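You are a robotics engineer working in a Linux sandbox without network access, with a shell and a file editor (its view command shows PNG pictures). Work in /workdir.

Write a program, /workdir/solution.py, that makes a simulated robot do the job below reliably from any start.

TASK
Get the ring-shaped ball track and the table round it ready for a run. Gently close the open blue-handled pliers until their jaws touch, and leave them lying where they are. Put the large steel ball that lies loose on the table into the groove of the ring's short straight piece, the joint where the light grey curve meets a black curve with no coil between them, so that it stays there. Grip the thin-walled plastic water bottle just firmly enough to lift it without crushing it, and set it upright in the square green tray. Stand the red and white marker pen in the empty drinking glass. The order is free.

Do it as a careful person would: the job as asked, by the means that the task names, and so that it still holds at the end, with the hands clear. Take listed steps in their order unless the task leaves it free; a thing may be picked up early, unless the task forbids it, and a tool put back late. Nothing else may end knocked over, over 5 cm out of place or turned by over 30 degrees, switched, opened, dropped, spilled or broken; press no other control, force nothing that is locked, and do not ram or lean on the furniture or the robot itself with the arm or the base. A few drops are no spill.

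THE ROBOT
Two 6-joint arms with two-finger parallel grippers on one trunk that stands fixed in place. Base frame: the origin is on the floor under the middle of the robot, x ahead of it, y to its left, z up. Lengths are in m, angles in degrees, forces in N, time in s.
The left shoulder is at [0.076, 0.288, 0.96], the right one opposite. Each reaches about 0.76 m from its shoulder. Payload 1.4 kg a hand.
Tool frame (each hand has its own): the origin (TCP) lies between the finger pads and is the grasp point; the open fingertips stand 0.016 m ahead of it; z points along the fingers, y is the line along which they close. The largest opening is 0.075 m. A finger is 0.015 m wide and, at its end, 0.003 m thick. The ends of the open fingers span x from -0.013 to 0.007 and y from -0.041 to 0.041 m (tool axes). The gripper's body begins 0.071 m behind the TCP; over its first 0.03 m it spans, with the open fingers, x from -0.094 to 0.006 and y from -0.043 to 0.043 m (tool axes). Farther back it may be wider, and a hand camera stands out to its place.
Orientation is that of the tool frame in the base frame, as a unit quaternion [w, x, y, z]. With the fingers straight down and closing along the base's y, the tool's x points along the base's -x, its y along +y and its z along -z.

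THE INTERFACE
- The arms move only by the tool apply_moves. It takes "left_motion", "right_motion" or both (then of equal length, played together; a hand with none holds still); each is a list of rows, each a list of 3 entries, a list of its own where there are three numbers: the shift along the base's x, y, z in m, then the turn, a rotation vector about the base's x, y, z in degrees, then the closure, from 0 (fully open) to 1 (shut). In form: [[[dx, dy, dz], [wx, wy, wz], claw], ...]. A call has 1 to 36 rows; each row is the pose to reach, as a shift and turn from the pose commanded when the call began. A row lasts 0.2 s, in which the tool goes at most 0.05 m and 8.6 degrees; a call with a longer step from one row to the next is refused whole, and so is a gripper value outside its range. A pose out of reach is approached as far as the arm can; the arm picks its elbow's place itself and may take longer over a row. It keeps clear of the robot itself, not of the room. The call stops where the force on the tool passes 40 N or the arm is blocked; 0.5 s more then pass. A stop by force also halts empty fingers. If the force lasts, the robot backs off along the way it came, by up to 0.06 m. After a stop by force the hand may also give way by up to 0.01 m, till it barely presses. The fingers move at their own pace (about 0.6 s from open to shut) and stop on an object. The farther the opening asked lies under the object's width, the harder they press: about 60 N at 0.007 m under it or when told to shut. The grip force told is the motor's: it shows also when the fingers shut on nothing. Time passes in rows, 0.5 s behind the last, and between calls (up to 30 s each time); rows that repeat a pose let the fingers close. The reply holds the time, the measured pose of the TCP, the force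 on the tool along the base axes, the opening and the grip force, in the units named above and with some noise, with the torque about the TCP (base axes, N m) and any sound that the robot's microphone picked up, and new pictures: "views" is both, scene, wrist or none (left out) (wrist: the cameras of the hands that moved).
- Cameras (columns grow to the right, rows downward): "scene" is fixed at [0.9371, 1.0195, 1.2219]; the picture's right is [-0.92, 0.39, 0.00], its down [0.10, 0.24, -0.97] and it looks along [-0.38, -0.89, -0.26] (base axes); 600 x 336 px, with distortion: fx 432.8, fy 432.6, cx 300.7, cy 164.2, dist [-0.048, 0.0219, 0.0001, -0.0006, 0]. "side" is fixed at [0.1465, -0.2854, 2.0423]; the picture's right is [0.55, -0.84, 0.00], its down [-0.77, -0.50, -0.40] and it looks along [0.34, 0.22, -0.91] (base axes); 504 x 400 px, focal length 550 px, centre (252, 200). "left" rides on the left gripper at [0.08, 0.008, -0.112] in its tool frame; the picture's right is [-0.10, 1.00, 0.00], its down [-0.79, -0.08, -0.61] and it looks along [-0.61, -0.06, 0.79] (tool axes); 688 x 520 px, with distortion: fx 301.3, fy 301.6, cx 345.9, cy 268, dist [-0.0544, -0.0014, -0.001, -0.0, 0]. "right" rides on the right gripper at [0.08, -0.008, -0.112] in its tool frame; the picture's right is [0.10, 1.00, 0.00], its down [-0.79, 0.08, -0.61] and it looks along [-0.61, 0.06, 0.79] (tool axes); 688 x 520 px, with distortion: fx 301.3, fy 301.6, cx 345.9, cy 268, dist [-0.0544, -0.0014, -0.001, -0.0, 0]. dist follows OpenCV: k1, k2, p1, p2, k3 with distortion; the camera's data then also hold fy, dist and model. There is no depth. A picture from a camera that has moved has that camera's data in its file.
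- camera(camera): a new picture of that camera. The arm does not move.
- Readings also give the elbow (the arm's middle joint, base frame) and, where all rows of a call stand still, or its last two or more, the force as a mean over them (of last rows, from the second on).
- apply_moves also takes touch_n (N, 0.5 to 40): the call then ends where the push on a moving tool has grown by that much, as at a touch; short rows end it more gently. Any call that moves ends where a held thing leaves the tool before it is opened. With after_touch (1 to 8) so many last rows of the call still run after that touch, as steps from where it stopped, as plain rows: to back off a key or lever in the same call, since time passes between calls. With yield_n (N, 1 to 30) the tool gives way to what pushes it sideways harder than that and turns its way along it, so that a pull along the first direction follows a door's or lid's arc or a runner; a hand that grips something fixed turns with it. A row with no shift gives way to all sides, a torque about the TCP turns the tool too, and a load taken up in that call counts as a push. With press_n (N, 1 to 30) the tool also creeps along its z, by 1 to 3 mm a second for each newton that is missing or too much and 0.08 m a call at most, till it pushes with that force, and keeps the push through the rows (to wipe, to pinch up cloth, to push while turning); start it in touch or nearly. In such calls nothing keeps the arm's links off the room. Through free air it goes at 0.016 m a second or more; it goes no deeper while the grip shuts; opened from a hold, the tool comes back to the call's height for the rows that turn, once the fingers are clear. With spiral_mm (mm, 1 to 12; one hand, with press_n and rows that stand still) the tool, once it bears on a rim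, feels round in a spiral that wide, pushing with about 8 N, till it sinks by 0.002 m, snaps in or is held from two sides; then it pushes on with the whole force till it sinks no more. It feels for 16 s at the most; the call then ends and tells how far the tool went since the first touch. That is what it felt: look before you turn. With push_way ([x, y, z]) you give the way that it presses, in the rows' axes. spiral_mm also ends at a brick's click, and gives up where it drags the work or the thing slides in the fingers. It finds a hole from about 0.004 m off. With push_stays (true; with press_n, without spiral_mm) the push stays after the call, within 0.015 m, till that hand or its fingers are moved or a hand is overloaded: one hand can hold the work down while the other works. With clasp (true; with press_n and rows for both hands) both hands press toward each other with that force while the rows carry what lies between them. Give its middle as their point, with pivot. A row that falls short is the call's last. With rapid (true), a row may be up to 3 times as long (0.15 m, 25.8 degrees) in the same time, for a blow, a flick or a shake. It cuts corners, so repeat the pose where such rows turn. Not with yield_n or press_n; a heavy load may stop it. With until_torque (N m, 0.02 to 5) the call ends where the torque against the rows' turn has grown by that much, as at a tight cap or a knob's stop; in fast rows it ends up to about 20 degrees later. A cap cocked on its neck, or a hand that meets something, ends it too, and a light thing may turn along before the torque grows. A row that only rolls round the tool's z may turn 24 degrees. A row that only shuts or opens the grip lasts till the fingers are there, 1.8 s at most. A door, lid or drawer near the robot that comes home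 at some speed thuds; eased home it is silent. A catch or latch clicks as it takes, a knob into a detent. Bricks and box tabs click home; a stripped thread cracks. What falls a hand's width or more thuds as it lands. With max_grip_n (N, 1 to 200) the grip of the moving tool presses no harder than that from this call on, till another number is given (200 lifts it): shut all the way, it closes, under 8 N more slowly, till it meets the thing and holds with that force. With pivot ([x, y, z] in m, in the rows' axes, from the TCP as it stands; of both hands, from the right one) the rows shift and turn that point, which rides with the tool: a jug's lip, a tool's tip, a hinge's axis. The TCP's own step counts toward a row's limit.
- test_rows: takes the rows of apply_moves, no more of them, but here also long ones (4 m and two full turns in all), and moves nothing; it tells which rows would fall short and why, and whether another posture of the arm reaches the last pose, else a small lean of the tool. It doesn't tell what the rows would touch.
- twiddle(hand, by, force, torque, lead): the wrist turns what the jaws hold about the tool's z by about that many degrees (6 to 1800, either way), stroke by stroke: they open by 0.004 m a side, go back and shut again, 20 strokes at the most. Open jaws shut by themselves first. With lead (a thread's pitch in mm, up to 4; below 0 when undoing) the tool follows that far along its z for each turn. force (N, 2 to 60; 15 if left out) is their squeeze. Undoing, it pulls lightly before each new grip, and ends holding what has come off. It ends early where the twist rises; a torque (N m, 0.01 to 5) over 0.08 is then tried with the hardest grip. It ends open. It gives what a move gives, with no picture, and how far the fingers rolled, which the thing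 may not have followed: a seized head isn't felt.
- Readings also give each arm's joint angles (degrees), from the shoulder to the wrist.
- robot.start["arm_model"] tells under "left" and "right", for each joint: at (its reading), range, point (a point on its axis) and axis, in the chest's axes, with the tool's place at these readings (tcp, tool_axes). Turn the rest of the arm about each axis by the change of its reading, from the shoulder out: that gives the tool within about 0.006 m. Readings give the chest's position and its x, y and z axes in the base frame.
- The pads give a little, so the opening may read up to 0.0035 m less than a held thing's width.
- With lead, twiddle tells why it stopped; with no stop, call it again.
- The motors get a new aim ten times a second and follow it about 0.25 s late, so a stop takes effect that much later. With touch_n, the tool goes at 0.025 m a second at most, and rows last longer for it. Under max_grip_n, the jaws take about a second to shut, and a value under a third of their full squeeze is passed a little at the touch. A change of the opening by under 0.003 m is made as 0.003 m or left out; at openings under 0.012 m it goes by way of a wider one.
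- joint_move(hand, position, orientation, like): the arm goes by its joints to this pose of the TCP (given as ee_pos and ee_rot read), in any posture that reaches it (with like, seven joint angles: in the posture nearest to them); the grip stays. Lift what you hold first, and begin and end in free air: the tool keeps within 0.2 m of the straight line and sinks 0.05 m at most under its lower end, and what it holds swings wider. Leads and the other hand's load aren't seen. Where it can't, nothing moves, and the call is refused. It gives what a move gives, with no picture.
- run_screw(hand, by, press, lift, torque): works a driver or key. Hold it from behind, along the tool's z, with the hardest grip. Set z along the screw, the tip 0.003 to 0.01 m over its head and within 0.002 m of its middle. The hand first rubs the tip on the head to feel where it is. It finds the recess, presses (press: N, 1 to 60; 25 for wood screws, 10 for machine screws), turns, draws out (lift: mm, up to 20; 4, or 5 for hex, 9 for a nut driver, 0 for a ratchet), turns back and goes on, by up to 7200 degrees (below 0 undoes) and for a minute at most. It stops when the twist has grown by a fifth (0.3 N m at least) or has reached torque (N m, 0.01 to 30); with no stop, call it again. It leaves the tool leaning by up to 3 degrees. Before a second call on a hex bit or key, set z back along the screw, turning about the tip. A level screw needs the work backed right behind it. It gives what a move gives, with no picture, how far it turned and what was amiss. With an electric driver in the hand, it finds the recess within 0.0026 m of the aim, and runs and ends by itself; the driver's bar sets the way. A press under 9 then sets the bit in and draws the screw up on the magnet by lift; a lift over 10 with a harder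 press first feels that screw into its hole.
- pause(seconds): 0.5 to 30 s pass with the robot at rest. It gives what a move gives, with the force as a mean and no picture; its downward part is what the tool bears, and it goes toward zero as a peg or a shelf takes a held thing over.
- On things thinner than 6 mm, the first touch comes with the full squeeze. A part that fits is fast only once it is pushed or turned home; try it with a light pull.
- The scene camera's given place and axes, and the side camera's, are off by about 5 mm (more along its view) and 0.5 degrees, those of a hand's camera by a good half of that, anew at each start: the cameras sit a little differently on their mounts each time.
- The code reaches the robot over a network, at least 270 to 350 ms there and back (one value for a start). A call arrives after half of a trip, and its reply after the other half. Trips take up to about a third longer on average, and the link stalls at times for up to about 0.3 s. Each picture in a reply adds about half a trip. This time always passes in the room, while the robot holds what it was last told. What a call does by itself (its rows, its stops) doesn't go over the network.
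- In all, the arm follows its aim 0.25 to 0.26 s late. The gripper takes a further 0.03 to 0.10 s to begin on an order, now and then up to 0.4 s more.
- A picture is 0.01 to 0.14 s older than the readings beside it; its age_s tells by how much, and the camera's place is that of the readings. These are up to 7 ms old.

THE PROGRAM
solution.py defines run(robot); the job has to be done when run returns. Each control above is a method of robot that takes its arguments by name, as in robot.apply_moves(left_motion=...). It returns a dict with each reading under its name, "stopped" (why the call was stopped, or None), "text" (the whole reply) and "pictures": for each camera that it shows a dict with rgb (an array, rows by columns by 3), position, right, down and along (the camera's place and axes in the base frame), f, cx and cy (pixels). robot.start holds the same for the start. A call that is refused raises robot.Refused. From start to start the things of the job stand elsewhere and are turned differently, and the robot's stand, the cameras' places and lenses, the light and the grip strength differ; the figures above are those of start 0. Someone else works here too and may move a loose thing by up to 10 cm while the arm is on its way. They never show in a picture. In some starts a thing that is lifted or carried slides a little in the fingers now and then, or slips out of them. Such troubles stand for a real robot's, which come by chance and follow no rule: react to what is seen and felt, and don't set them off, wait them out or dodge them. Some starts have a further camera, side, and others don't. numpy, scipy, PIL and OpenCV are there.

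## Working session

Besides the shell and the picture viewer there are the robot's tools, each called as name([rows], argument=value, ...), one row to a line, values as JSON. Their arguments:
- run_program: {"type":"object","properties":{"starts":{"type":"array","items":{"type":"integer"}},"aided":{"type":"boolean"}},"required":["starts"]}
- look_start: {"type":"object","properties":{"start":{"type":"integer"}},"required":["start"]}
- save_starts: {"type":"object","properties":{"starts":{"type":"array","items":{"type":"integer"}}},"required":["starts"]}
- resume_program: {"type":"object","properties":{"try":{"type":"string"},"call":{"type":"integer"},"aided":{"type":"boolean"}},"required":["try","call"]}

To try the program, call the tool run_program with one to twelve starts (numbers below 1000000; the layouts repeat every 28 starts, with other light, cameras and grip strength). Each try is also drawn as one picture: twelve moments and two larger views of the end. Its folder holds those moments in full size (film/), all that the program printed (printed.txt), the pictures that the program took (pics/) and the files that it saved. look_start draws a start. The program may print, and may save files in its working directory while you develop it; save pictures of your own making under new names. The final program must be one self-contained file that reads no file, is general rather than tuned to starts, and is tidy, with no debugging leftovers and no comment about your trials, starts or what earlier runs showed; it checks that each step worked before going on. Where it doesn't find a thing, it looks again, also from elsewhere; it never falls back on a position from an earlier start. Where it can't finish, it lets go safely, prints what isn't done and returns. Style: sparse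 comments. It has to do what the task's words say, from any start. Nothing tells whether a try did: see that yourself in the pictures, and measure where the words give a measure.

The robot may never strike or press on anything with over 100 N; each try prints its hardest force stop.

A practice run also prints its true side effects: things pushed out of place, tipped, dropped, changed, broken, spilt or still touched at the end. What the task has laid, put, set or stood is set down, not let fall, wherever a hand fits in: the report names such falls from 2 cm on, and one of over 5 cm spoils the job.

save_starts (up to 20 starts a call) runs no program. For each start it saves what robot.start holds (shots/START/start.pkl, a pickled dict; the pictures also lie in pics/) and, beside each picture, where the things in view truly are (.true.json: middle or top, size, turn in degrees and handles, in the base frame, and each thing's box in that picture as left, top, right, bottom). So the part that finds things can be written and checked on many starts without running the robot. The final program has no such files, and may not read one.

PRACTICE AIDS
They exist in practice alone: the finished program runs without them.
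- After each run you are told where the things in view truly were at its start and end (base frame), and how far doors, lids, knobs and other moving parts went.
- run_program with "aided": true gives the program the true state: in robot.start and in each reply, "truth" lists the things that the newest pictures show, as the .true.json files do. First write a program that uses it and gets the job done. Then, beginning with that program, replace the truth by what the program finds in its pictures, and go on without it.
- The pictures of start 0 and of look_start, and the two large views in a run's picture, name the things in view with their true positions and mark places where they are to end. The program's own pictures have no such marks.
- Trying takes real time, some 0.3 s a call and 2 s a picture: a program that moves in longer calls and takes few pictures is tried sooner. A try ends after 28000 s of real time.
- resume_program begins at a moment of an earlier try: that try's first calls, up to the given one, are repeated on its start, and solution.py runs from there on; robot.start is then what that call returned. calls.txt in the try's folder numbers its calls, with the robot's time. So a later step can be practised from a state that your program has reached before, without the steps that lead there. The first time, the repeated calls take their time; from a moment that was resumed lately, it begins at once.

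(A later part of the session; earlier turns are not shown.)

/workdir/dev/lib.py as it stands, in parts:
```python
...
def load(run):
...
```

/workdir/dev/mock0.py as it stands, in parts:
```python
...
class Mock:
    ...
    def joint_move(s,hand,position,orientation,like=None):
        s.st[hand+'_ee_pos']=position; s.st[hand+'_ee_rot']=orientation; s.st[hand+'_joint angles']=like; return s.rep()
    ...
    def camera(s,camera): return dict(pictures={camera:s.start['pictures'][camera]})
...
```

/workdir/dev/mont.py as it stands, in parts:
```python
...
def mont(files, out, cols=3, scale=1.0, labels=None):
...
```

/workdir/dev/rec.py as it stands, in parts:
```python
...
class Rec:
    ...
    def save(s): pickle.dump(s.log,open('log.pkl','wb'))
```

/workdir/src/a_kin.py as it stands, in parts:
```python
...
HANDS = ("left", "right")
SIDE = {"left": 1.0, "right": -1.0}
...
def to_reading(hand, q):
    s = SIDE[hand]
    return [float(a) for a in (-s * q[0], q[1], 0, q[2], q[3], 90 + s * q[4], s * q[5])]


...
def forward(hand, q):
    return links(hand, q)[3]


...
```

```bash
cd /workdir; cat src/a_kin.py; cat src/b_cal.py
```

```text
"""Closes the pliers, seats the ball, stands the pen in the glass and sets the bottle in the tray."""
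from dataclasses import dataclass, field
from itertools import combinations, product

import cv2
import numpy as np
from scipy.optimize import least_squares
from scipy.spatial.transform import Rotation

HANDS = ("left", "right")
SIDE = {"left": 1.0, "right": -1.0}
UP = np.array([0.0, 0.0, 1.0])


class Failed(Exception):
    """A step did not work out."""


def unit(v):
    return v / np.maximum(np.linalg.norm(v, axis=-1, keepdims=True), 1e-12)


def norm(v):
    return np.linalg.norm(v, axis=-1)


def turn(axis, degrees):
    a = np.radians(np.asarray(degrees, float))
    i, j = (axis + 1) % 3, (axis + 2) % 3
    m = np.zeros(a.shape + (3, 3))
    m[..., axis, axis] = 1
    m[..., i, i] = m[..., j, j] = np.cos(a)
    m[..., j, i] = np.sin(a)
    m[..., i, j] = -np.sin(a)
    return m


def level(degrees):
    return turn(2, degrees)[..., 0]


def bearing(v):
    return np.degrees(np.arctan2(v[..., 1], v[..., 0]))


def rotvec(m):
    return Rotation.from_matrix(m).as_rotvec()


def rotmat(v):
    return Rotation.from_rotvec(v).as_matrix()


def grid(*axes):
    return np.array(list(product(*axes)), float)


# ---------------------------------------------------------------- kinematics

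# Joints, in degrees: yaw, shoulder, elbow, wrist pitch, wrist swing, roll.
LOWER = np.array([-148.0, -88, 13.8, -88, -88, -118])
UPPER = np.array([148.0, 118, 175, 88, 88, 118])
UPPER_ARM = np.array([0, 0, 0.264])
FOREARM = np.array([0.245, 0, 0.06])
WRIST = np.array([0, 0, -0.074])
TOOL = np.array([0.044, 0, 0.1663])
SHOULDER = np.array([0.02, 0, 0])
FINGERS_DOWN = np.diag([-1.0, 1, -1])


def arm_base(hand):
    return np.array([0.06, 0.3 * SIDE[hand], 0.96])


def from_reading(hand, r):
    s = SIDE[hand]
    return np.array([-s * r[0], r[1], r[3], r[4], s * (r[5] - 90), s * r[6]])


def to_reading(hand, q):
    s = SIDE[hand]
    return [float(a) for a in (-s * q[0], q[1], 0, q[2], q[3], 90 + s * q[4], s * q[5])]


def links(hand, q):
    """Origin and axes of the upper arm, forearm, wrist and tool."""
    yaw, shoulder, elbow, pitch, swing, roll = np.moveaxis(np.asarray(q, float), -1, 0)
    base = turn(2, yaw)
    r1 = base @ turn(1, shoulder)
    r2 = base @ turn(1, shoulder + elbow - 90)
    r3 = base @ turn(1, shoulder + elbow + pitch - 180)
    r4 = r3 @ turn(0, swing) @ turn(2, roll) @ FINGERS_DOWN
    p1 = arm_base(hand) + base @ SHOULDER
    p2 = p1 + r1 @ UPPER_ARM
    p3 = p2 + r2 @ FOREARM
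    return (p1, r1), (p2, r2), (p3, r3), (p3 + r3 @ WRIST + r4 @ TOOL, r4)


def forward(hand, q):
    return links(hand, q)[3]


def inverse(hand, p, r):
    """Elbow-up joint angles for tool poses; NaN where out of reach."""
    w = p - r @ TOOL - arm_base(hand)
    yaw = bearing(w)
    m = turn(2, -yaw) @ r @ FINGERS_DOWN
    lean = np.arctan2(m[..., 0, 2], m[..., 2, 2])
    lean = np.where(lean > np.pi / 2, lean - 2 * np.pi, lean)
    swing = -np.arcsin(np.clip(m[..., 1, 2], -1, 1))
    roll = np.arctan2(m[..., 1, 0], m[..., 1, 1])
    out = norm(w[..., :2]) - SHOULDER[0] - WRIST[2] * np.sin(lean)
    up = w[..., 2] - WRIST[2] * np.cos(lean)
    a, b = norm(UPPER_ARM), norm(FOREARM)
    cosine = (out**2 + up**2 - a * a - b * b) / (2 * a * b)
    bend = np.arccos(np.where(np.abs(cosine) <= 1, cosine, np.nan))
    shoulder = np.arctan2(out, up) - np.arctan2(b * np.sin(bend), a + b * np.cos(bend))
    elbow = bend + np.arctan2(FOREARM[2], FOREARM[0])
    rest = np.stack([shoulder, elbow, lean + np.pi - shoulder - elbow, swing, roll], -1)
    return np.concatenate([yaw[..., None], np.degrees(rest)], -1)


def tool_axes(heading, tilt, roll=0.0, swing=0.0):
    """Fingers tilted from straight down toward the heading."""
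    return turn(2, heading) @ turn(1, -np.asarray(tilt)) @ turn(0, swing) @ turn(2, roll) @ FINGERS_DOWN


# ---------------------------------------------------------------- cameras and calibration

CAMERA_AT = {h: np.array([0.08, 0.008 * SIDE[h], -0.1112]) for h in HANDS}
FINGERTIPS = np.array([[0.0056, -0.0395, 0.0153], [0.0056, 0.0395, 0.0153]])
# Errors of an arm: joint offsets (degrees), the camera mount's turn (degrees) and shift (mm),
# and the give of shoulder, elbow and wrist under their own weight (degrees per N m).
ARM_USUAL = np.r_[np.zeros(12), 0.0, 0.0, 0.0]
ARM_SPREAD = np.array([1.2, 0.8, 0.8, 2.0, 1.5, 3.5, 0.3, 0.3, 0.3, 3.0, 3.0, 3.0, 0.2, 0.3, 1.0])
PICTURE_SPREAD = np.array([0.0015] * 3 + [0.0004] * 3)


def joint_error(errors, q):
    shoulder, elbow, pitch = np.moveaxis(np.radians(q[..., 1:4]), -1, 0)
    on_wrist = 1.3 * np.sin(shoulder + elbow + pitch) * np.cos(np.radians(q[..., 4]))
    on_elbow = on_wrist + 4.4 * np.sin(shoulder + elbow - 0.24)
    on_shoulder = on_elbow + 7.8 * np.sin(shoulder)
    error = np.broadcast_to(errors[:6], q.shape).copy()
    error[..., 1:4] += errors[12:] * np.stack([on_shoulder, on_elbow, on_wrist], -1)
    return error


class View:
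    """A hand camera's picture with the pose it was taken from."""

    def __init__(self, hand, picture, reading):
        self.hand = hand
        self.rgb = np.ascontiguousarray(picture["rgb"])
        self.size = self.rgb.shape[1::-1]
        self.focal = np.array([picture["f"], picture.get("fy", picture["f"])])
        self.centre = np.array([picture["cx"], picture["cy"]])
        self.dist = np.array(picture.get("dist", np.zeros(5)), float)
        self.joints = from_reading(hand, reading[hand + "_joint angles"])
        self.gap = reading[hand + "_finger_gap"]
        self.read_at = np.array(picture["position"], float)
        self.read_axes = rotmat(rotvec(np.stack([picture[k] for k in ("right", "down", "along")], 1)))
        self.at, self.axes = self.read_at, self.read_axes
        self.errors = np.zeros(len(ARM_SPREAD))
        self.cache = {}

    def pose_with(self, errors):
        p0, r0 = forward(self.hand, self.joints)
        p1, r1 = forward(self.hand, self.joints + joint_error(errors, self.joints))
        at = p1 + r1 @ (r0.T @ (self.read_at - p0) + errors[9:12] / 1000)
        return at, r1 @ rotmat(np.radians(errors[6:9])) @ r0.T @ self.read_axes

    def pixels_on_tool(self, errors, points):
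        p, r = forward(self.hand, self.joints + joint_error(errors, self.joints))
        at, axes = self.pose_with(errors)
        return self.pixels((p + points @ r.T - at) @ axes)

    def pixels(self, local):
        depth = np.maximum(local[..., 2], 1e-4)
        x, y = local[..., 0] / depth, local[..., 1] / depth
        k1, k2, p1, p2, k3 = self.dist
        r2 = np.minimum(x * x + y * y, 3.2)
        gain = 1 + r2 * (k1 + r2 * (k2 + r2 * k3))
        u = x * gain + 2 * p1 * x * y + p2 * (r2 + 2 * x * x)
        v = y * gain + 2 * p2 * x * y + p1 * (r2 + 2 * y * y)
        pixels = np.stack([u, v], -1) * self.focal + self.centre
        return np.where((x * x + y * y < 3.2)[..., None], pixels, -999.0)

    def project(self, points):
        return self.pixels((points - self.at) @ self.axes)

    def local_rays(self, pixels):
        matrix = np.array([[self.focal[0], 0, self.centre[0]], [0, self.focal[1], self.centre[1]], [0, 0, 1]])
        flat = cv2.undistortPoints(np.asarray(pixels, float).reshape(-1, 1, 2), matrix, self.dist)[:, 0]
        return unit(np.c_[flat, np.ones(len(flat))])

    def layer(self, make):
        if make not in self.cache:
            self.cache[make] = make(self)
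        return self.cache[make]


def hand_parts(gap):
    """Corner points, in the tool frame, of convex pieces that cover what a hand's camera sees of it."""
    profile = np.array([[0.007, 0.016, 0.003], [-0.009, 0.016, 0.003], [0.007, -0.056, 0.028],
                        [-0.05, -0.056, 0.028], [-0.088, -0.056, 0.006], [0.007, -0.066, 0.028]])
    parts = [grid([-0.094, 0.006], [-0.05, 0.05], [-0.062, -0.1])]
    for side in (-1, 1):
        parts.append(np.array([[x, side * (gap / 2 + k * t), z] for x, z, t in profile for k in (0, 1)]))
        parts.append(grid([-0.09, 0.007], [side * (gap / 2 + 0.028), 0], [-0.057, -0.07]))
    return parts


def unhidden(view):
    """1 where the picture is clear of its own hand."""
    mask = np.ones(view.size[::-1], np.uint8)
    for part in hand_parts(view.gap):
        pixels = view.pixels_on_tool(view.errors, part)
        cv2.fillConvexPoly(mask, cv2.convexHull(pixels[pixels[:, 0] > -900].round().astype(np.int32)), 0)
    return cv2.erode(mask, np.ones((7, 7), np.uint8))


def find_fingertips(views):
    """Pixels of the two open fingertips: the hand is what stays dark in all its pictures."""
    steady = np.percentile([v.rgb.max(2) for v in views], 70, axis=0).astype(np.float32)
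    tips = []
    for guess in views[0].pixels_on_tool(ARM_USUAL, FINGERTIPS):
        x, y = np.round(guess).astype(int) - [32, 30]
        patch = cv2.resize(steady[y:y + 72, x:x + 64], None, fx=4, fy=4, interpolation=cv2.INTER_CUBIC)
        dark = patch < (np.percentile(patch[-24:], 10) + np.median(patch[:100])) / 2
        count, labels = cv2.connectedComponents(dark.astype(np.uint8))
        at_foot = np.bincount(labels[-1], minlength=count + 1)[1:]
        rows, columns = np.nonzero(labels == at_foot.argmax() + 1)
        if len(rows) < 500 or rows.min() < 3:
            return None
        top = rows <= np.sort(rows)[40] + 16
        tips.append(np.array([columns[top].mean(), rows[top].mean()]) / 4 - 0.375 + [x, y])
    return np.array(tips)


def features(view):
    grey = cv2.GaussianBlur(cv2.cvtColor(view.rgb, cv2.COLOR_RGB2GRAY), (0, 0), 0.7)
    grey = cv2.createCLAHE(3, (6, 6)).apply(grey)
    sift = cv2.SIFT_create(2500, 3, 0.02, 10, 1.6, True)
    points, codes = sift.detectAndCompute(grey, cv2.erode(unhidden(view), np.ones((13, 13), np.uint8)))
    if len(points) < 8:
        return np.zeros((0, 3)), np.zeros((0, 128), np.float32)
    return view.local_rays([p.pt for p in points]), np.sqrt(codes / codes.sum(1, keepdims=True))


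def match(a, b, gate):
    """Rays to the same spots in two views, sought within gate radians of the epipolar plane."""
    (rays_a, codes_a), (rays_b, codes_b) = a.layer(features), b.layer(features)
    if min(len(rays_a), len(rays_b)) < 8 or norm(b.at - a.at) < 0.02:
        return rays_a[:0], rays_b[:0]
    base = unit(b.at - a.at)
    da, db = (rays_a @ a.axes.T).astype(np.float32), (rays_b @ b.axes.T).astype(np.float32)
    likeness = codes_a @ codes_b.T
    likeness[np.abs(unit(np.cross(base, da)).astype(np.float32) @ db.T) > gate] = 0
    likeness[(da @ base)[:, None] < (db @ base)[None] - gate] = 0
    rows, best = np.arange(len(da)), likeness.argmax(1)
    first = likeness[rows, best]
    mutual = first >= likeness.max(0)[best]
    likeness[rows, best] = 0
    keep = mutual & (first > 0.9) & (1 - first < 0.6 * (1 - likeness.max(1)))
    return rays_a[keep], rays_b[best[keep]]


def epipolar_misses(a, b, rays_a, rays_b):
    """Misses in pixels, and their slopes by the turn and shift of both cameras."""
    da, db, base = rays_a @ a.axes.T, rays_b @ b.axes.T, b.at - a.at
    across_a, across_b, normal = np.cross(db, base), np.cross(base, da), np.cross(da, db)
    gain = a.focal[0] / np.maximum(np.hypot(norm(across_a), norm(across_b)), 0.2 * norm(base))
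    slope = np.c_[np.cross(da, across_a), -normal, np.cross(db, across_b), normal]
    return normal @ base * gain, slope * gain[:, None]


def crossing_heights(a, b, rays_a, rays_b):
    """Heights at which matched rays cross, with the same slopes, and how sure each height is."""
    def heights(move):
        da, db = rays_a @ (rotmat(move[:3]) @ a.axes).T, rays_b @ (rotmat(move[6:9]) @ b.axes).T
        at, normal = a.at + move[3:6], np.cross(da, db)
        depth = np.sum(np.cross(b.at + move[9:] - at, db) * normal, 1) / (norm(normal) ** 2 + 1e-9)
        return at[2] + da[:, 2] * depth

    height = heights(np.zeros(12))
    slope = np.stack([(heights(step) - height) / 1e-5 for step in np.eye(12) * 1e-5], 1)
    return height, slope, 0.4 / a.focal[0] * norm(slope[:, [0, 1, 2, 6, 7, 8]]) + 0.0003


class Calibration:
    """The arms' errors and the table's height that make the survey pictures agree."""

    def __init__(self):
        self.errors = {h: ARM_USUAL.copy() for h in HANDS}
        self.table = None
        self.support = 0

    def place(self, view):
        view.errors = self.errors[view.hand]
        view.at, view.axes = view.pose_with(view.errors)
        return view

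    def fit(self, views):
        size = len(ARM_USUAL)
        usual = np.r_[ARM_USUAL, ARM_USUAL, np.zeros(6 * len(views) + 1)]
        spread = np.r_[ARM_SPREAD, ARM_SPREAD, np.tile(PICTURE_SPREAD, len(views)), 1e3]
        own = {h: [v for v in views if v.hand == h] for h in HANDS}
        tips = {h: find_fingertips(own[h]) for h in HANDS if len(own[h]) >= 3}
        x = usual.copy()
        self._apply(views, x)
        for gate, scales in ((0.15, np.geomspace(20, 1, 16)), (0.008, np.geomspace(2, 0.8, 8))):
            pairs = [(i, j, *match(views[i], views[j], gate)) for i, j in combinations(range(len(views)), 2)]
            pairs = [pair for pair in pairs if len(pair[2]) >= 6]
            if gate < 0.1:
                x[-1] = self._table_level(views, pairs)
            for scale in scales:
                slopes = [self._pose_slope(views, k, len(x)) for k in range(len(views))]
                terms = []
                for i, j, rays_a, rays_b in pairs:
                    both = np.r_[slopes[i], slopes[j]]
                    miss, slope = epipolar_misses(views[i], views[j], rays_a, rays_b)
                    terms.append((miss / scale, slope @ both / scale))
                    if gate < 0.1:
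                        height, slope, doubt = crossing_heights(views[i], views[j], rays_a, rays_b)
                        slope = slope @ both
                        slope[:, -1] = -1
                        weight = (np.abs(miss) < 1.2) / (2 * scale * doubt)
                        terms.append(((height - x[-1]) * weight, slope * weight[:, None]))
                terms = [(m / (1 + m * m), s / (1 + m * m)[:, None]) for m, s in terms]
                for n, hand in enumerate(HANDS):
                    if tips.get(hand) is not None:
                        miss, slope = self._tip_misses(own[hand][0], tips[hand])
                        terms.append((miss, np.pad(slope, ((0, 0), (n * size, len(x) - (n + 1) * size)))))
                terms.append(((x - usual) / spread, np.diag(1 / spread)))
                miss, slope = (np.concatenate(part) for part in zip(*terms))
                x = x - np.linalg.solve(slope.T @ slope, slope.T @ miss)
                self._apply(views, x)
        self._table_level(views, pairs)
        self.table = x[-1]

    def _apply(self, views, x):
        size = len(ARM_USUAL)
        self.errors = dict(zip(HANDS, x[:2 * size].reshape(2, size)))
        for view, own in zip(views, x[2 * size:-1].reshape(-1, 6)):
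            self.place(view)
            view.axes, view.at = rotmat(own[:3]) @ view.axes, view.at + own[3:]

    @staticmethod
    def _pose_slope(views, k, unknowns):
        view, slope, size = views[k], np.zeros((6, unknowns)), len(ARM_USUAL)
        at, axes = view.pose_with(view.errors)
        for n, step in enumerate(np.eye(size) * 0.01):
            at2, axes2 = view.pose_with(view.errors + step)
            slope[:, size * HANDS.index(view.hand) + n] = np.r_[rotvec(axes2 @ axes.T), at2 - at] / 0.01
        slope[:, 2 * size + 6 * k:2 * size + 6 * k + 6] = np.eye(6)
        return slope

    @staticmethod
    def _tip_misses(view, tips):
        def miss(errors):
            return (view.pixels_on_tool(errors, FINGERTIPS) - tips).ravel() / 0.4

        now = miss(view.errors)
        return now, np.stack([(miss(view.errors + step) - now) / 0.01 for step in np.eye(len(ARM_USUAL)) * 0.01], 1)

    def _table_level(self, views, pairs):
        levels = np.arange(0.6, 0.9, 0.0005)
        votes = np.zeros(len(levels))
        for i, j, rays_a, rays_b in pairs:
            height, _, doubt = crossing_heights(views[i], views[j], rays_a, rays_b)
            good = (np.abs(epipolar_misses(views[i], views[j], rays_a, rays_b)[0]) < 0.8) & (doubt < 0.004)
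            votes += np.exp(-0.5 * ((height[good] - levels[:, None]) / 0.002) ** 2).sum(1)
        self.support = votes.max()
        return levels[votes.argmax()]
```

```bash
cd /workdir; for f in lib.py rec.py guard.py mont.py mock0.py t_cal.py t_ring.py x3.py; do echo "#### $f"; cat dev/$f; done
```

```text
#### lib.py
import sys,glob,pickle,json,time,os
sys.path.insert(0,'/workdir/dev')
from mont import mont
for _f in sorted(glob.glob('/workdir/src/*.py')): exec(compile(open(_f).read(),_f,'exec'))
np.set_printoptions(precision=4,suppress=True,linewidth=170)
def load(run):
    L=pickle.load(open(f'/workdir/runs/{run}/log.pkl','rb')); out=[]; T={}
    for d in L:
        for c,P in d['pictures'].items():
            if c in HANDS:
                P=dict(P); P['rgb']=cv2.imdecode(P['rgb'],1)[...,::-1]; v=View(c,P,d); v.tag=d['tag']; v.rep=d; out.append(v)
        for t in d.get('truth',[]): T.setdefault(t['name']+('_top' if 'top' in t else ''),t)
    return out,T,L
#### rec.py

import pickle
class Rec:
    def __init__(s,robot):
        s.r=robot; s.Refused=robot.Refused; s.start=robot.start; s.log=[]; s.tag='start'; s.last=robot.start; s.keep('start',{},robot.start)
    def keep(s,name,args,rep):
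        if 'left_ee_pos' in rep: s.last=rep
        d={k:v for k,v in s.last.items() if k.startswith(('left_','right_'))}
        d.update({k:v for k,v in rep.items() if k!='pictures'})
        d['pictures']={c:{k:(v if k!='rgb' else cv2.imencode('.png',v[...,::-1])[1]) for k,v in P.items()} for c,P in (rep.get('pictures') or {}).items() if c in HANDS}
        d['tag']=s.tag; d['call']=name; d['args']=args; s.log.append(d); return rep
    def __getattr__(s,name):
        return lambda **k: s.keep(name,k,getattr(s.r,name)(**k))
    def save(s): pickle.dump(s.log,open('log.pkl','wb'))
#### guard.py

_run=run
def run(robot):
    import signal, faulthandler
    def boom(*a): raise TimeoutError('watchdog')
    try:
        signal.signal(signal.SIGALRM,boom); signal.alarm(WATCHDOG)
    except Exception as e: print('no alarm',e)
    try: faulthandler.dump_traceback_later(WATCHDOG+60,exit=True)
    except Exception as e: print('no faulthandler',e)
    try: _run(robot)
    finally:
        try: signal.alarm(0); faulthandler.cancel_dump_traceback_later()
        except Exception: pass
#### mont.py
import sys, cv2, numpy as np
def mont(files, out, cols=3, scale=1.0, labels=None):
    ims=[cv2.imread(f) if isinstance(f,str) else f for f in files]
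    ims=[cv2.resize(i,None,fx=scale,fy=scale,interpolation=cv2.INTER_AREA if scale<1 else cv2.INTER_CUBIC) for i in ims]
    h=max(i.shape[0] for i in ims); w=max(i.shape[1] for i in ims)
    rows=(len(ims)+cols-1)//cols
    M=np.zeros((rows*h,cols*w,3),np.uint8)
    for k,i in enumerate(ims):
        r,c=divmod(k,cols); M[r*h:r*h+i.shape[0],c*w:c*w+i.shape[1]]=i
        l=labels[k] if labels else (files[k][-28:] if isinstance(files[k],str) else str(k))
        cv2.putText(M,l,(c*w+3,r*h+14),0,0.45,(0,0,0),3);cv2.putText(M,l,(c*w+3,r*h+14),0,0.45,(0,255,255),1)
    cv2.imwrite(out,M)
if __name__=='__main__':
    mont(sys.argv[4:],sys.argv[1],int(sys.argv[2]),float(sys.argv[3]))
#### mock0.py
import sys,pickle,json,glob,time,os,numpy as np
src=open('/workdir/solution.py').read(); G={}; exec(src,G)
from scipy.spatial.transform import Rotation as Rot
class Mock:
    class Refused(Exception): pass
    def __init__(s,n):
        s.start=pickle.load(open(f'/workdir/shots/{n}/start.pkl','rb'))
        s.start['truth']=[t for f in glob.glob(f'/workdir/shots/{n}/pics/*.true.json') for t in json.load(open(f))['things']]
        s.st={k:v for k,v in s.start.items() if k!='pictures'}; s.n=0
    def rep(s): s.n+=1; return dict(s.st,pictures={})
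    def joint_move(s,hand,position,orientation,like=None):
        s.st[hand+'_ee_pos']=position; s.st[hand+'_ee_rot']=orientation; s.st[hand+'_joint angles']=like; return s.rep()
    def pause(s,seconds): return s.rep()
    def camera(s,camera): return dict(pictures={camera:s.start['pictures'][camera]})
    def apply_moves(s,**k): return s.rep()
os.chdir('/tmp')
for n in sys.argv[1:]:
    t=time.time(); m=Mock(n); G['run'](m); print('calls',m.n,'time',time.time()-t)
#### t_cal.py
exec(open('/workdir/dev/lib.py').read())
for run in sys.argv[1:]:
    Vs,T,L=load(run); Vs=[v for v in Vs if v.tag=='view']
    t=time.time(); C=Calibration(); C.fit(Vs); print(run,'all',C.table,C.support,time.time()-t); [print('  ',np.round(C.errors[h],2)) for h in HANDS]
    pickle.dump((C.errors,C.table,[(v.at,v.axes) for v in Vs]),open(f'/workdir/dev/{run}.cal2','wb'))
    d=np.array([np.r_[np.degrees(rotvec(v.axes@v.pose_with(v.errors)[1].T)),(v.at-v.pose_with(v.errors)[0])*1e3] for v in Vs]); print('  own',d.std(0))
mont([cv2.convertScaleAbs(v.rgb[...,::-1]*(0.6+0.4*unhidden(v))[...,None],alpha=1.6) for v in(Vs[0],Vs[-1])],'/tmp/a.png',2,1)
#### t_ring.py
exec(open('/workdir/dev/lib.py').read())
Vs,T,L=load('005_start1'); Vs=[v for v in Vs if v.tag=='view']; E,P=pickle.load(open('/workdir/dev/005_start1.cal','rb'))
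for v,(a,r) in zip(Vs,P): v.at,v.axes=a,r
g=np.array(T['straight track groove_top']['top'])
def warp(v,o,ex,ey,xs,ys):
    X=o+xs[None,:,None]*ex+ys[:,None,None]*ey; u=v.project(X).astype(np.float32)
    return cv2.remap(v.rgb[...,::-1],u[...,0],u[...,1],cv2.INTER_CUBIC)
def gridded(im,xs,ys,step=0.01):
    im=(255*(im/255.)**0.6).astype(np.uint8)
    for a in np.arange(-0.3,1,step):
        for b in np.arange(-0.3,1,step):
            i=(a-xs[0])/(xs[1]-xs[0]); j=(b-ys[0])/(ys[1]-ys[0])
            if 0<=i<len(xs) and 0<=j<len(ys): cv2.circle(im,(round(i),round(j)),2 if abs(a)<1e-6 or abs(b)<1e-6 else 1,(0,0,255),-1)
    return im
if __name__=='__main__':
    close=[v for v in Vs if norm(v.at-g)<0.235]; ex,ey=level(-10),level(80)
    for v in close: print(v.hand,np.round([(v.at-g)@ex,(v.at-g)@ey,(v.at-g)[2]],3))
    xs=np.arange(-0.055,0.055,0.00025); ys=np.arange(0.045,-0.05,-0.00025)
    ims=[gridded(warp(v,g-0.02*ex,ey,UP,xs,ys),xs,ys) for v in close[:9]]
    mont(ims,'/tmp/a.png',3,1)
#### x3.py
WATCHDOG=600
np.set_printoptions(precision=2,suppress=True,linewidth=170)
SURVEY=np.array([[60,5,86,81,-48,86],[48,43,49,51,-33,105],[12,22,69,47,9,107],[30,0,95,65,0,0],[35,30,60,75,0,-45],[21,34,56,64,23,-95],[9,-10,121,11,28,-107]],float)
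PARK=np.array([-20,0,92,76,0,0.])
def mir(h,q): return q*np.array([-SIDE[h],1,1,1,-SIDE[h],-SIDE[h]])
def run(robot):
    b=Rec(robot); cmd={}; f=open('out.txt','w')
    def q_of(h): return from_reading(h,b.last[h+'_joint angles'])
    def jm(h,q):
        p,r=forward(h,q); b.joint_move(hand=h,position=p.tolist(),orientation=Rotation.from_matrix(r).as_quat(scalar_first=True).tolist(),like=to_reading(h,q)); cmd[h]=(p,r)
    def rows(h,d,n=1,hold=2,claw=0,tag='',**k):
        R=[[(np.array(d)*min(1,(i+1)/n)).tolist(),[0,0,0],claw] for i in range(n+hold)]
        rep=b.apply_moves(**{h+'_motion':R},**k); cmd[h]=(cmd[h][0]+d,cmd[h][1]); show(h,tag+str(d),rep)
    def show(h,tag,rep):
        print(tag,rep['time'],'dq',inverse(h,*cmd[h])-q_of(h),'dp',(cmd[h][0]-rep[h+'_ee_pos'])*1e3,'z',rep[h+'_ee_pos'][2],'F',rep[h+'_wrist_force'],rep['stopped'],file=f)
    try:
        for h in HANDS: jm(h,mir(h,PARK))
        b.tag='view'
        for h in HANDS:
            for q in SURVEY: jm(h,mir(h,q)); b.camera(camera=h)
            jm(h,mir(h,PARK))
        b.tag='grip'
        jm('right',inverse('right',np.array([0.33,-0.13,1.06]),tool_axes(55,75)))
        for roll,claw in((30,0),(-60,0),(-60,1),(105,1),(105,0)):
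            jm('left',inverse('left',np.array([0.40,0.14,0.93]),tool_axes(-25,10,roll))); rows('left',[0,0,0],hold=4,claw=claw); b.camera(camera='right')
        b.camera(camera='left')
        jm('left',mir('left',PARK)); jm('right',mir('right',SURVEY[3])); b.tag='fric'; h='right'
        ball=np.array([t for t in robot.start['truth'] if t['name']=='large steel ball'][0]['centre'])
        jm(h,inverse(h,np.r_[ball[:2]+[-0.02,-0.045],0.9],tool_axes(35,30))); show(h,'jm',b.last); show(h,'pause',b.pause(seconds=2))
        rows(h,[0,0,-0.04],4,claw=1); show(h,'pause',b.pause(seconds=2))
        for d in [[0,0,-0.002]]*3+[[0,0,0.003]]*7+[[0,0,-0.003]]*7+[[0.003,0,0]]*4+[[-0.003,0,0]]*5: rows(h,d,claw=1)
        show(h,'pause',b.pause(seconds=2))
        rows(h,[0,0,-0.05],10,claw=1,touch_n=4,tag='touch4')
        rows(h,[0,0,0],claw=1,tag='still')
        z=b.last['right_ee_pos'][2]
        rows(h,[0,0,0.745-z],20,claw=1,touch_n=6,tag='touch6'); print(b.last['text'][:200],file=f); b.camera(camera=h)
        rows(h,[0,0,0],claw=1,tag='still'); cmd[h]=(np.array(b.last['right_ee_pos']),cmd[h][1])
        rows(h,[0,0,0.05],4,claw=1,tag='up')
        print(b.test_rows(right_motion=[[[0,0,0.02],[0,0,0],1],[[0.3,0,0.02],[0,0,0],1]])['text'],file=f)
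    finally: b.save(); f.close()
```

View /workdir/start0/pics/000_side.png

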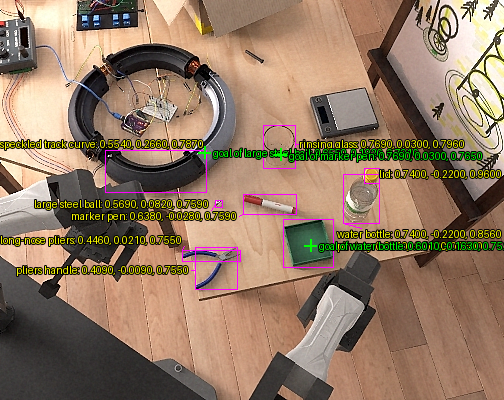

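```bash
cd /workdir; cat solution.py | tail -60 | head -5; cat dev/x4.py; cat > /tmp/v.py <<'E'
exec(open('/workdir/dev/lib.py').read())
Vs,T,L=load('006_start0'); Vs=[v for v in Vs if v.tag=='view']
mont([v.rgb[...,::-1] for v in Vs],'/tmp/a.png',4,0.62)
for k,t in T.items(): print(k,{a:b for a,b in t.items() if a not in('name','box')})
E
OMP_NUM_THREADS=1 python /tmp/v.py
```

```text
    return turn(2, heading) @ turn(1, -np.asarray(tilt)) @ turn(0, swing) @ turn(2, roll) @ FINGERS_DOWN

import pickle
class Rec:
    def __init__(s,robot):
WATCHDOG=600
np.set_printoptions(precision=2,suppress=True,linewidth=170)
SURVEY=np.array([[60,5,86,81,-48,86],[48,43,49,51,-33,105],[12,22,69,47,9,107],[30,0,95,65,0,0],[35,30,60,75,0,-45],[21,34,56,64,23,-95],[9,-10,121,11,28,-107]],float)
PARK=np.array([-20,0,92,76,0,0.])
def mir(h,q): return q*np.array([-SIDE[h],1,1,1,-SIDE[h],-SIDE[h]])
def run(robot):
    b=Rec(robot); cmd={}; f=open('out.txt','w')
    def q_of(h): return from_reading(h,b.last[h+'_joint angles'])
    def jm(h,q):
        p,r=forward(h,q); b.joint_move(hand=h,position=p.tolist(),orientation=Rotation.from_matrix(r).as_quat(scalar_first=True).tolist(),like=to_reading(h,q)); cmd[h]=(p,r)
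    def rows(h,d,n=1,hold=2,claw=0,tag='',**k):
        R=[[(np.array(d)*min(1,(i+1)/n)).tolist(),[0,0,0],claw] for i in range(n+hold)]
        rep=b.apply_moves(**{h+'_motion':R},**k); cmd[h]=(cmd[h][0]+d,cmd[h][1]); show(h,tag+str(d),rep)
    def show(h,tag,rep):
        print(tag,rep['time'],'dq',inverse(h,*cmd[h])-q_of(h),'dp',(cmd[h][0]-rep[h+'_ee_pos'])*1e3,'z',rep[h+'_ee_pos'][2],'F',rep[h+'_wrist_force'],rep['stopped'],file=f)
    try:
        for h in HANDS: jm(h,mir(h,PARK))
        jm('left',mir('left',PARK)); jm('right',mir('right',SURVEY[3])); b.tag='fric'; h='right'
        ball=np.array([t for t in robot.start['truth'] if t['name']=='large steel ball'][0]['centre'])
        jm(h,inverse(h,np.r_[ball[:2]+[-0.02,-0.045],0.89],tool_axes(35,35))); show(h,'jm',b.last); show(h,'pause',b.pause(seconds=2))
        rows(h,[0,0,-0.04],4,claw=1); show(h,'pause',b.pause(seconds=2))
        for d in [[0,0,-0.002]]*3+[[0,0,0.003]]*7+[[0,0,-0.003]]*7+[[0.003,0,0]]*4+[[-0.003,0,0]]*5: rows(h,d,claw=1)
        show(h,'pause',b.pause(seconds=2))
        rows(h,[0,0,-0.05],10,claw=1,touch_n=4,tag='touch4')
        rows(h,[0,0,0],claw=1,tag='still')
        z=b.last['right_ee_pos'][2]
        rows(h,[0,0,0.745-z],20,claw=1,touch_n=6,tag='touch6'); print(b.last['text'][:200],file=f); b.camera(camera=h)
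        rows(h,[0,0,0],claw=1,tag='still'); cmd[h]=(np.array(b.last['right_ee_pos']),cmd[h][1])
        rows(h,[0,0,0.05],4,claw=1,tag='up')
        print(b.test_rows(right_motion=[[[0,0,0.02],[0,0,0],1],[[0.3,0,0.02],[0,0,0],1]])['text'],file=f)
    finally: b.save(); f.close()
pliers handle {'centre': [0.409, -0.009, 0.755], 'moves': 'turns', 'axis': [0.0, 0.0, 1.0], 'pivot': [0.457, -0.007, 0.755], 'now': 25.0, 'shut_open': [0.0, 30.0]}
large steel ball {'centre': [0.569, 0.082, 0.759], 'size': [0.018, 0.018, 0.018], 'yaw': 27.0, 'tilt': 0, 'foot_top_z': [0.75, 0.768]}
straight track groove_top {'top': [0.655, 0.192, 0.791], 'size': [0.04, 0.017], 'yaw': -10.0}
water bottle {'centre': [0.74, -0.22, 0.856], 'size': [0.064, 0.064, 0.213], 'yaw': -77.0, 'tilt': 0, 'foot_top_z': [0.75, 0.963]}
pin tray_top {'top': [0.601, -0.163, 0.752], 'size': [0.094, 0.094], 'yaw': -135.0}
marker pen {'centre': [0.638, -0.028, 0.759], 'size': [0.135, 0.02, 0.018], 'yaw': 108.0, 'tilt': 0, 'foot_top_z': [0.75, 0.768]}
rinsing glass {'centre': [0.769, 0.03, 0.796], 'size': [0.08, 0.078, 0.092], 'yaw': -38.0, 'tilt': 0, 'foot_top_z': [0.75, 0.842]}
pin tray {'centre': [0.601, -0.163, 0.76], 'size': [0.1, 0.1, 0.02], 'yaw': -135.0, 'tilt': 0, 'foot_top_z': [0.75, 0.77]}
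long-nose pliers {'centre': [0.446, 0.021, 0.755], 'size': [0.14, 0.04, 0.014], 'yaw': -45.0, 'tilt': 0, 'foot_top_z': [0.748, 0.762]}
lid {'centre': [0.74, -0.22, 0.96], 'size': [0.032, 0.032, 0.013], 'yaw': -78.0, 'tilt': 0, 'foot_top_z': [0.953, 0.966]}
speckled track curve {'centre': [0.554, 0.266, 0.787], 'size': [0.108, 0.252, 0.074], 'yaw': -135.0, 'tilt': 0, 'foot_top_z': [0.75, 0.824]}
coil lead {'centre': [0.483, 0.424, 0.796], 'corners': [[0.514, 0.419, 0.826], [0.514, 0.419, 0.826], [0.462, 0.426, 0.752], [0.462, 0.426, 0.752]], 'top_z': 0.827}
taped coil {'centre': [0.517, 0.4, 0.789], 'size': [0.073, 0.054, 0.079], 'yaw': -98.0, 'tilt': 0, 'foot_top_z': [0.75, 0.829]}
sensor wire {'centre': [0.581, 0.379, 0.792], 'corners': [[0.615, 0.381, 0.781], [0.616, 0.382, 0.776], [0.541, 0.381, 0.796], [0.541, 0.381, 0.796]], 'top_z': 0.797}
steel ball {'centre': [0.514, 0.376, 0.798], 'size': [0.014, 0.014, 0.014], 'yaw': -135.0, 'tilt': 0, 'foot_top_z': [0.791, 0.805]}
straight track piece {'centre': [0.654, 0.187, 0.781], 'size': [0.043, 0.058, 0.063], 'yaw': -10.0, 'tilt': 0, 'foot_top_z': [0.75, 0.813]}
silver track curve {'centre': [0.773, 0.227, 0.786], 'size': [0.246, 0.11, 0.073], 'yaw': -135.0, 'tilt': 0, 'foot_top_z': [0.75, 0.823]}
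jumper wire {'centre': [0.669, 0.368, 0.799], 'corners': [[0.701, 0.375, 0.808], [0.712, 0.412, 0.773], [0.617, 0.377, 0.776], [0.632, 0.347, 0.801]], 'top_z': 0.816}
jumper pin {'centre': [0.701, 0.333, 0.766], 'size': [0.004, 0.004, 0.013], 'yaw': -81.0, 'tilt': 0, 'foot_top_z': [0.76, 0.773]}
```

View /tmp/a.png

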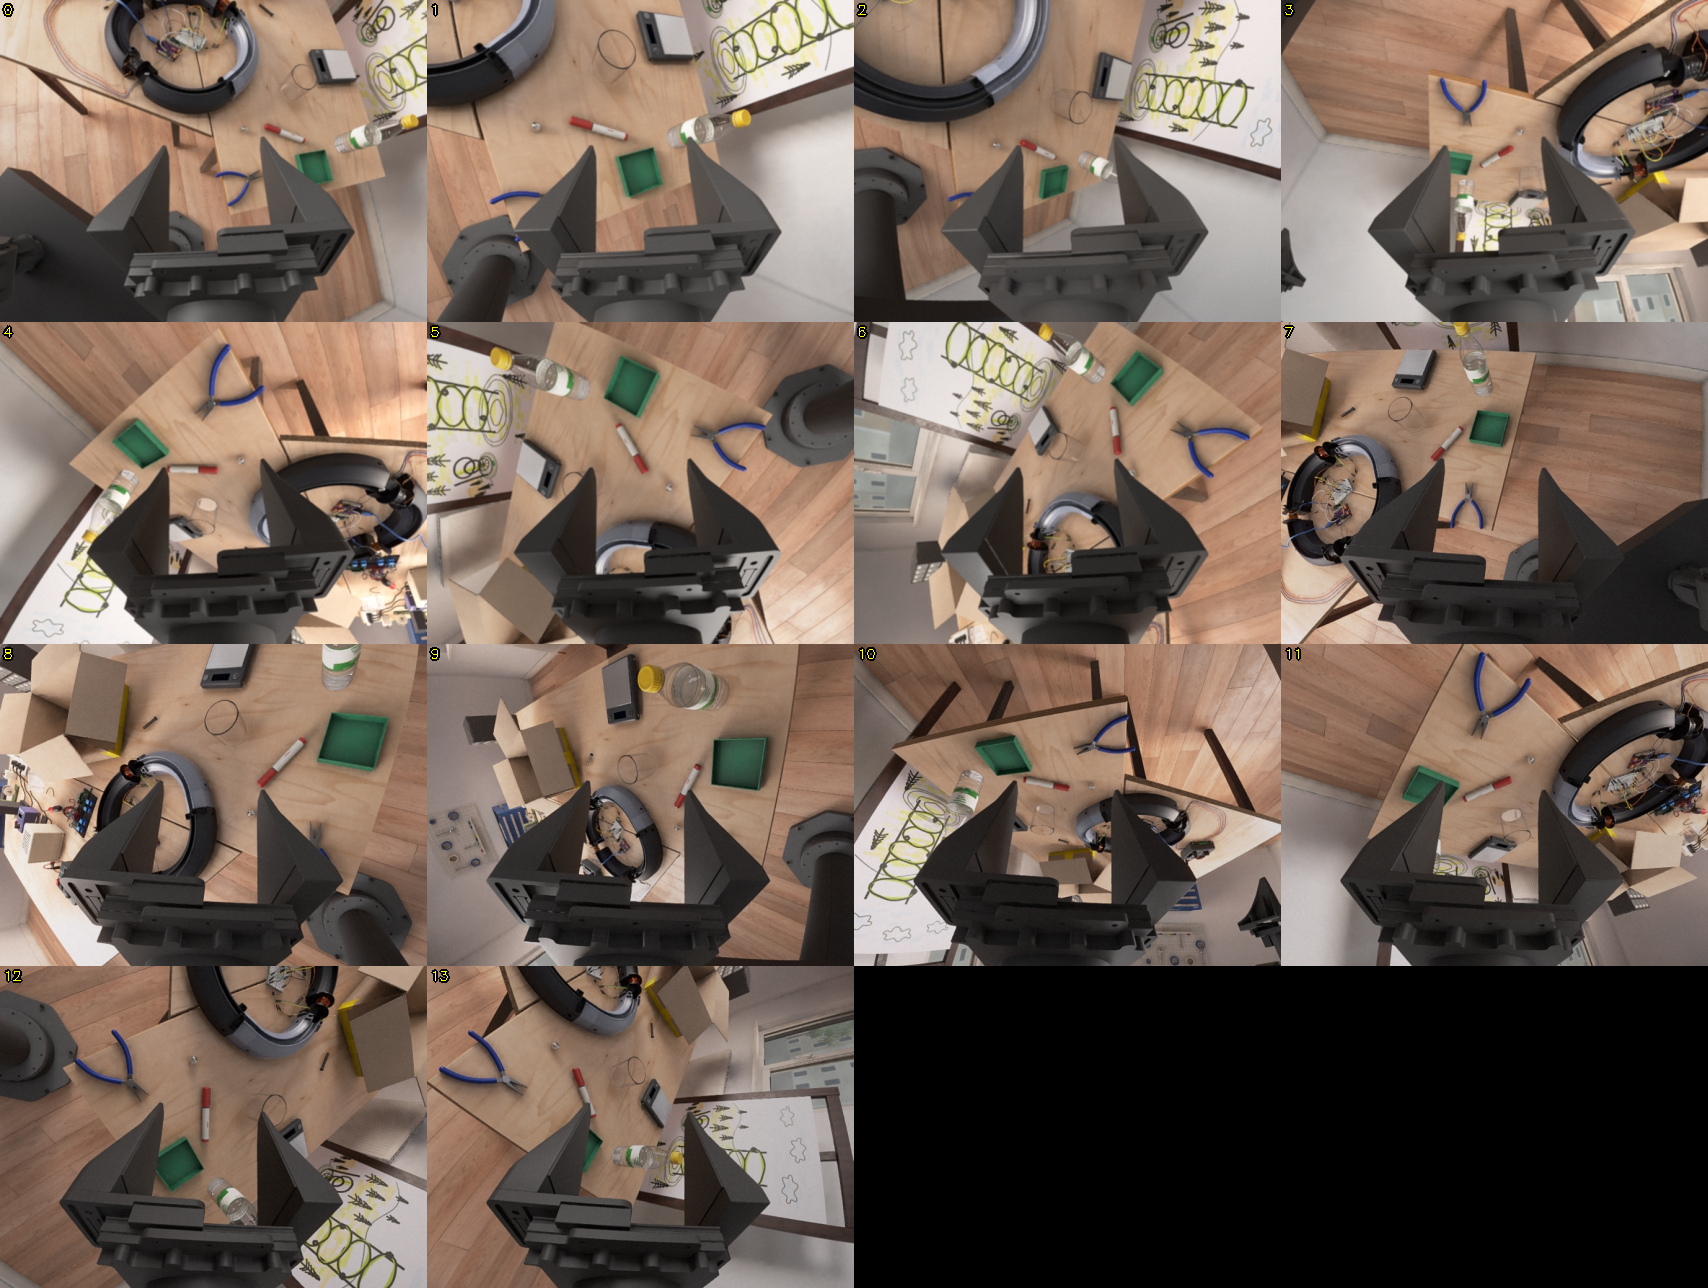

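```bash
cd /workdir; cat > dev/x5.py <<'E'
WATCHDOG=400
SURVEY=np.array([[60,5,86,81,-48,86],[48,43,49,51,-33,105],[12,22,69,47,9,107],[30,0,95,65,0,0],[35,30,60,75,0,-45],[21,34,56,64,23,-95],[9,-10,121,11,28,-107]],float)
PARK=np.array([-20,0,92,76,0,0.])
def mir(h,q): return q*np.array([-SIDE[h],1,1,1,-SIDE[h],-SIDE[h]])
def run(robot):
    b=Rec(robot)
    def jm(h,q):
        p,r=forward(h,q); b.joint_move(hand=h,position=p.tolist(),orientation=Rotation.from_matrix(r).as_quat(scalar_first=True).tolist(),like=to_reading(h,q))
    try:
        for h in HANDS: jm(h,mir(h,PARK))
        b.tag='view'
        for h in HANDS:
            for q in SURVEY: jm(h,mir(h,q)); b.camera(camera=h)
            jm(h,mir(h,PARK))
    finally: b.save()
E
cat src/a_kin.py dev/rec.py dev/x5.py dev/guard.py > solution.py; timeout 60 python dev/mock0.py 1; sed -i 's/^ARM_USUAL = .*/ARM_USUAL = np.r_[np.zeros(12), 0.035, 0.04, 0.3]/; s/3.0, 3.0, 3.0, 0.2, 0.3, 1.0\]/3.0, 3.0, 3.0, 0.03, 0.08, 0.15]/' src/b_cal.py; grep -n "^ARM_" src/b_cal.py
```

```text
calls 18 time 0.21520662307739258
9:ARM_USUAL = np.r_[np.zeros(12), 0.035, 0.04, 0.3]
10:ARM_SPREAD = np.array([1.2, 0.8, 0.8, 2.0, 1.5, 3.5, 0.3, 0.3, 0.3, 3.0, 3.0, 3.0, 0.03, 0.08, 0.15])
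```

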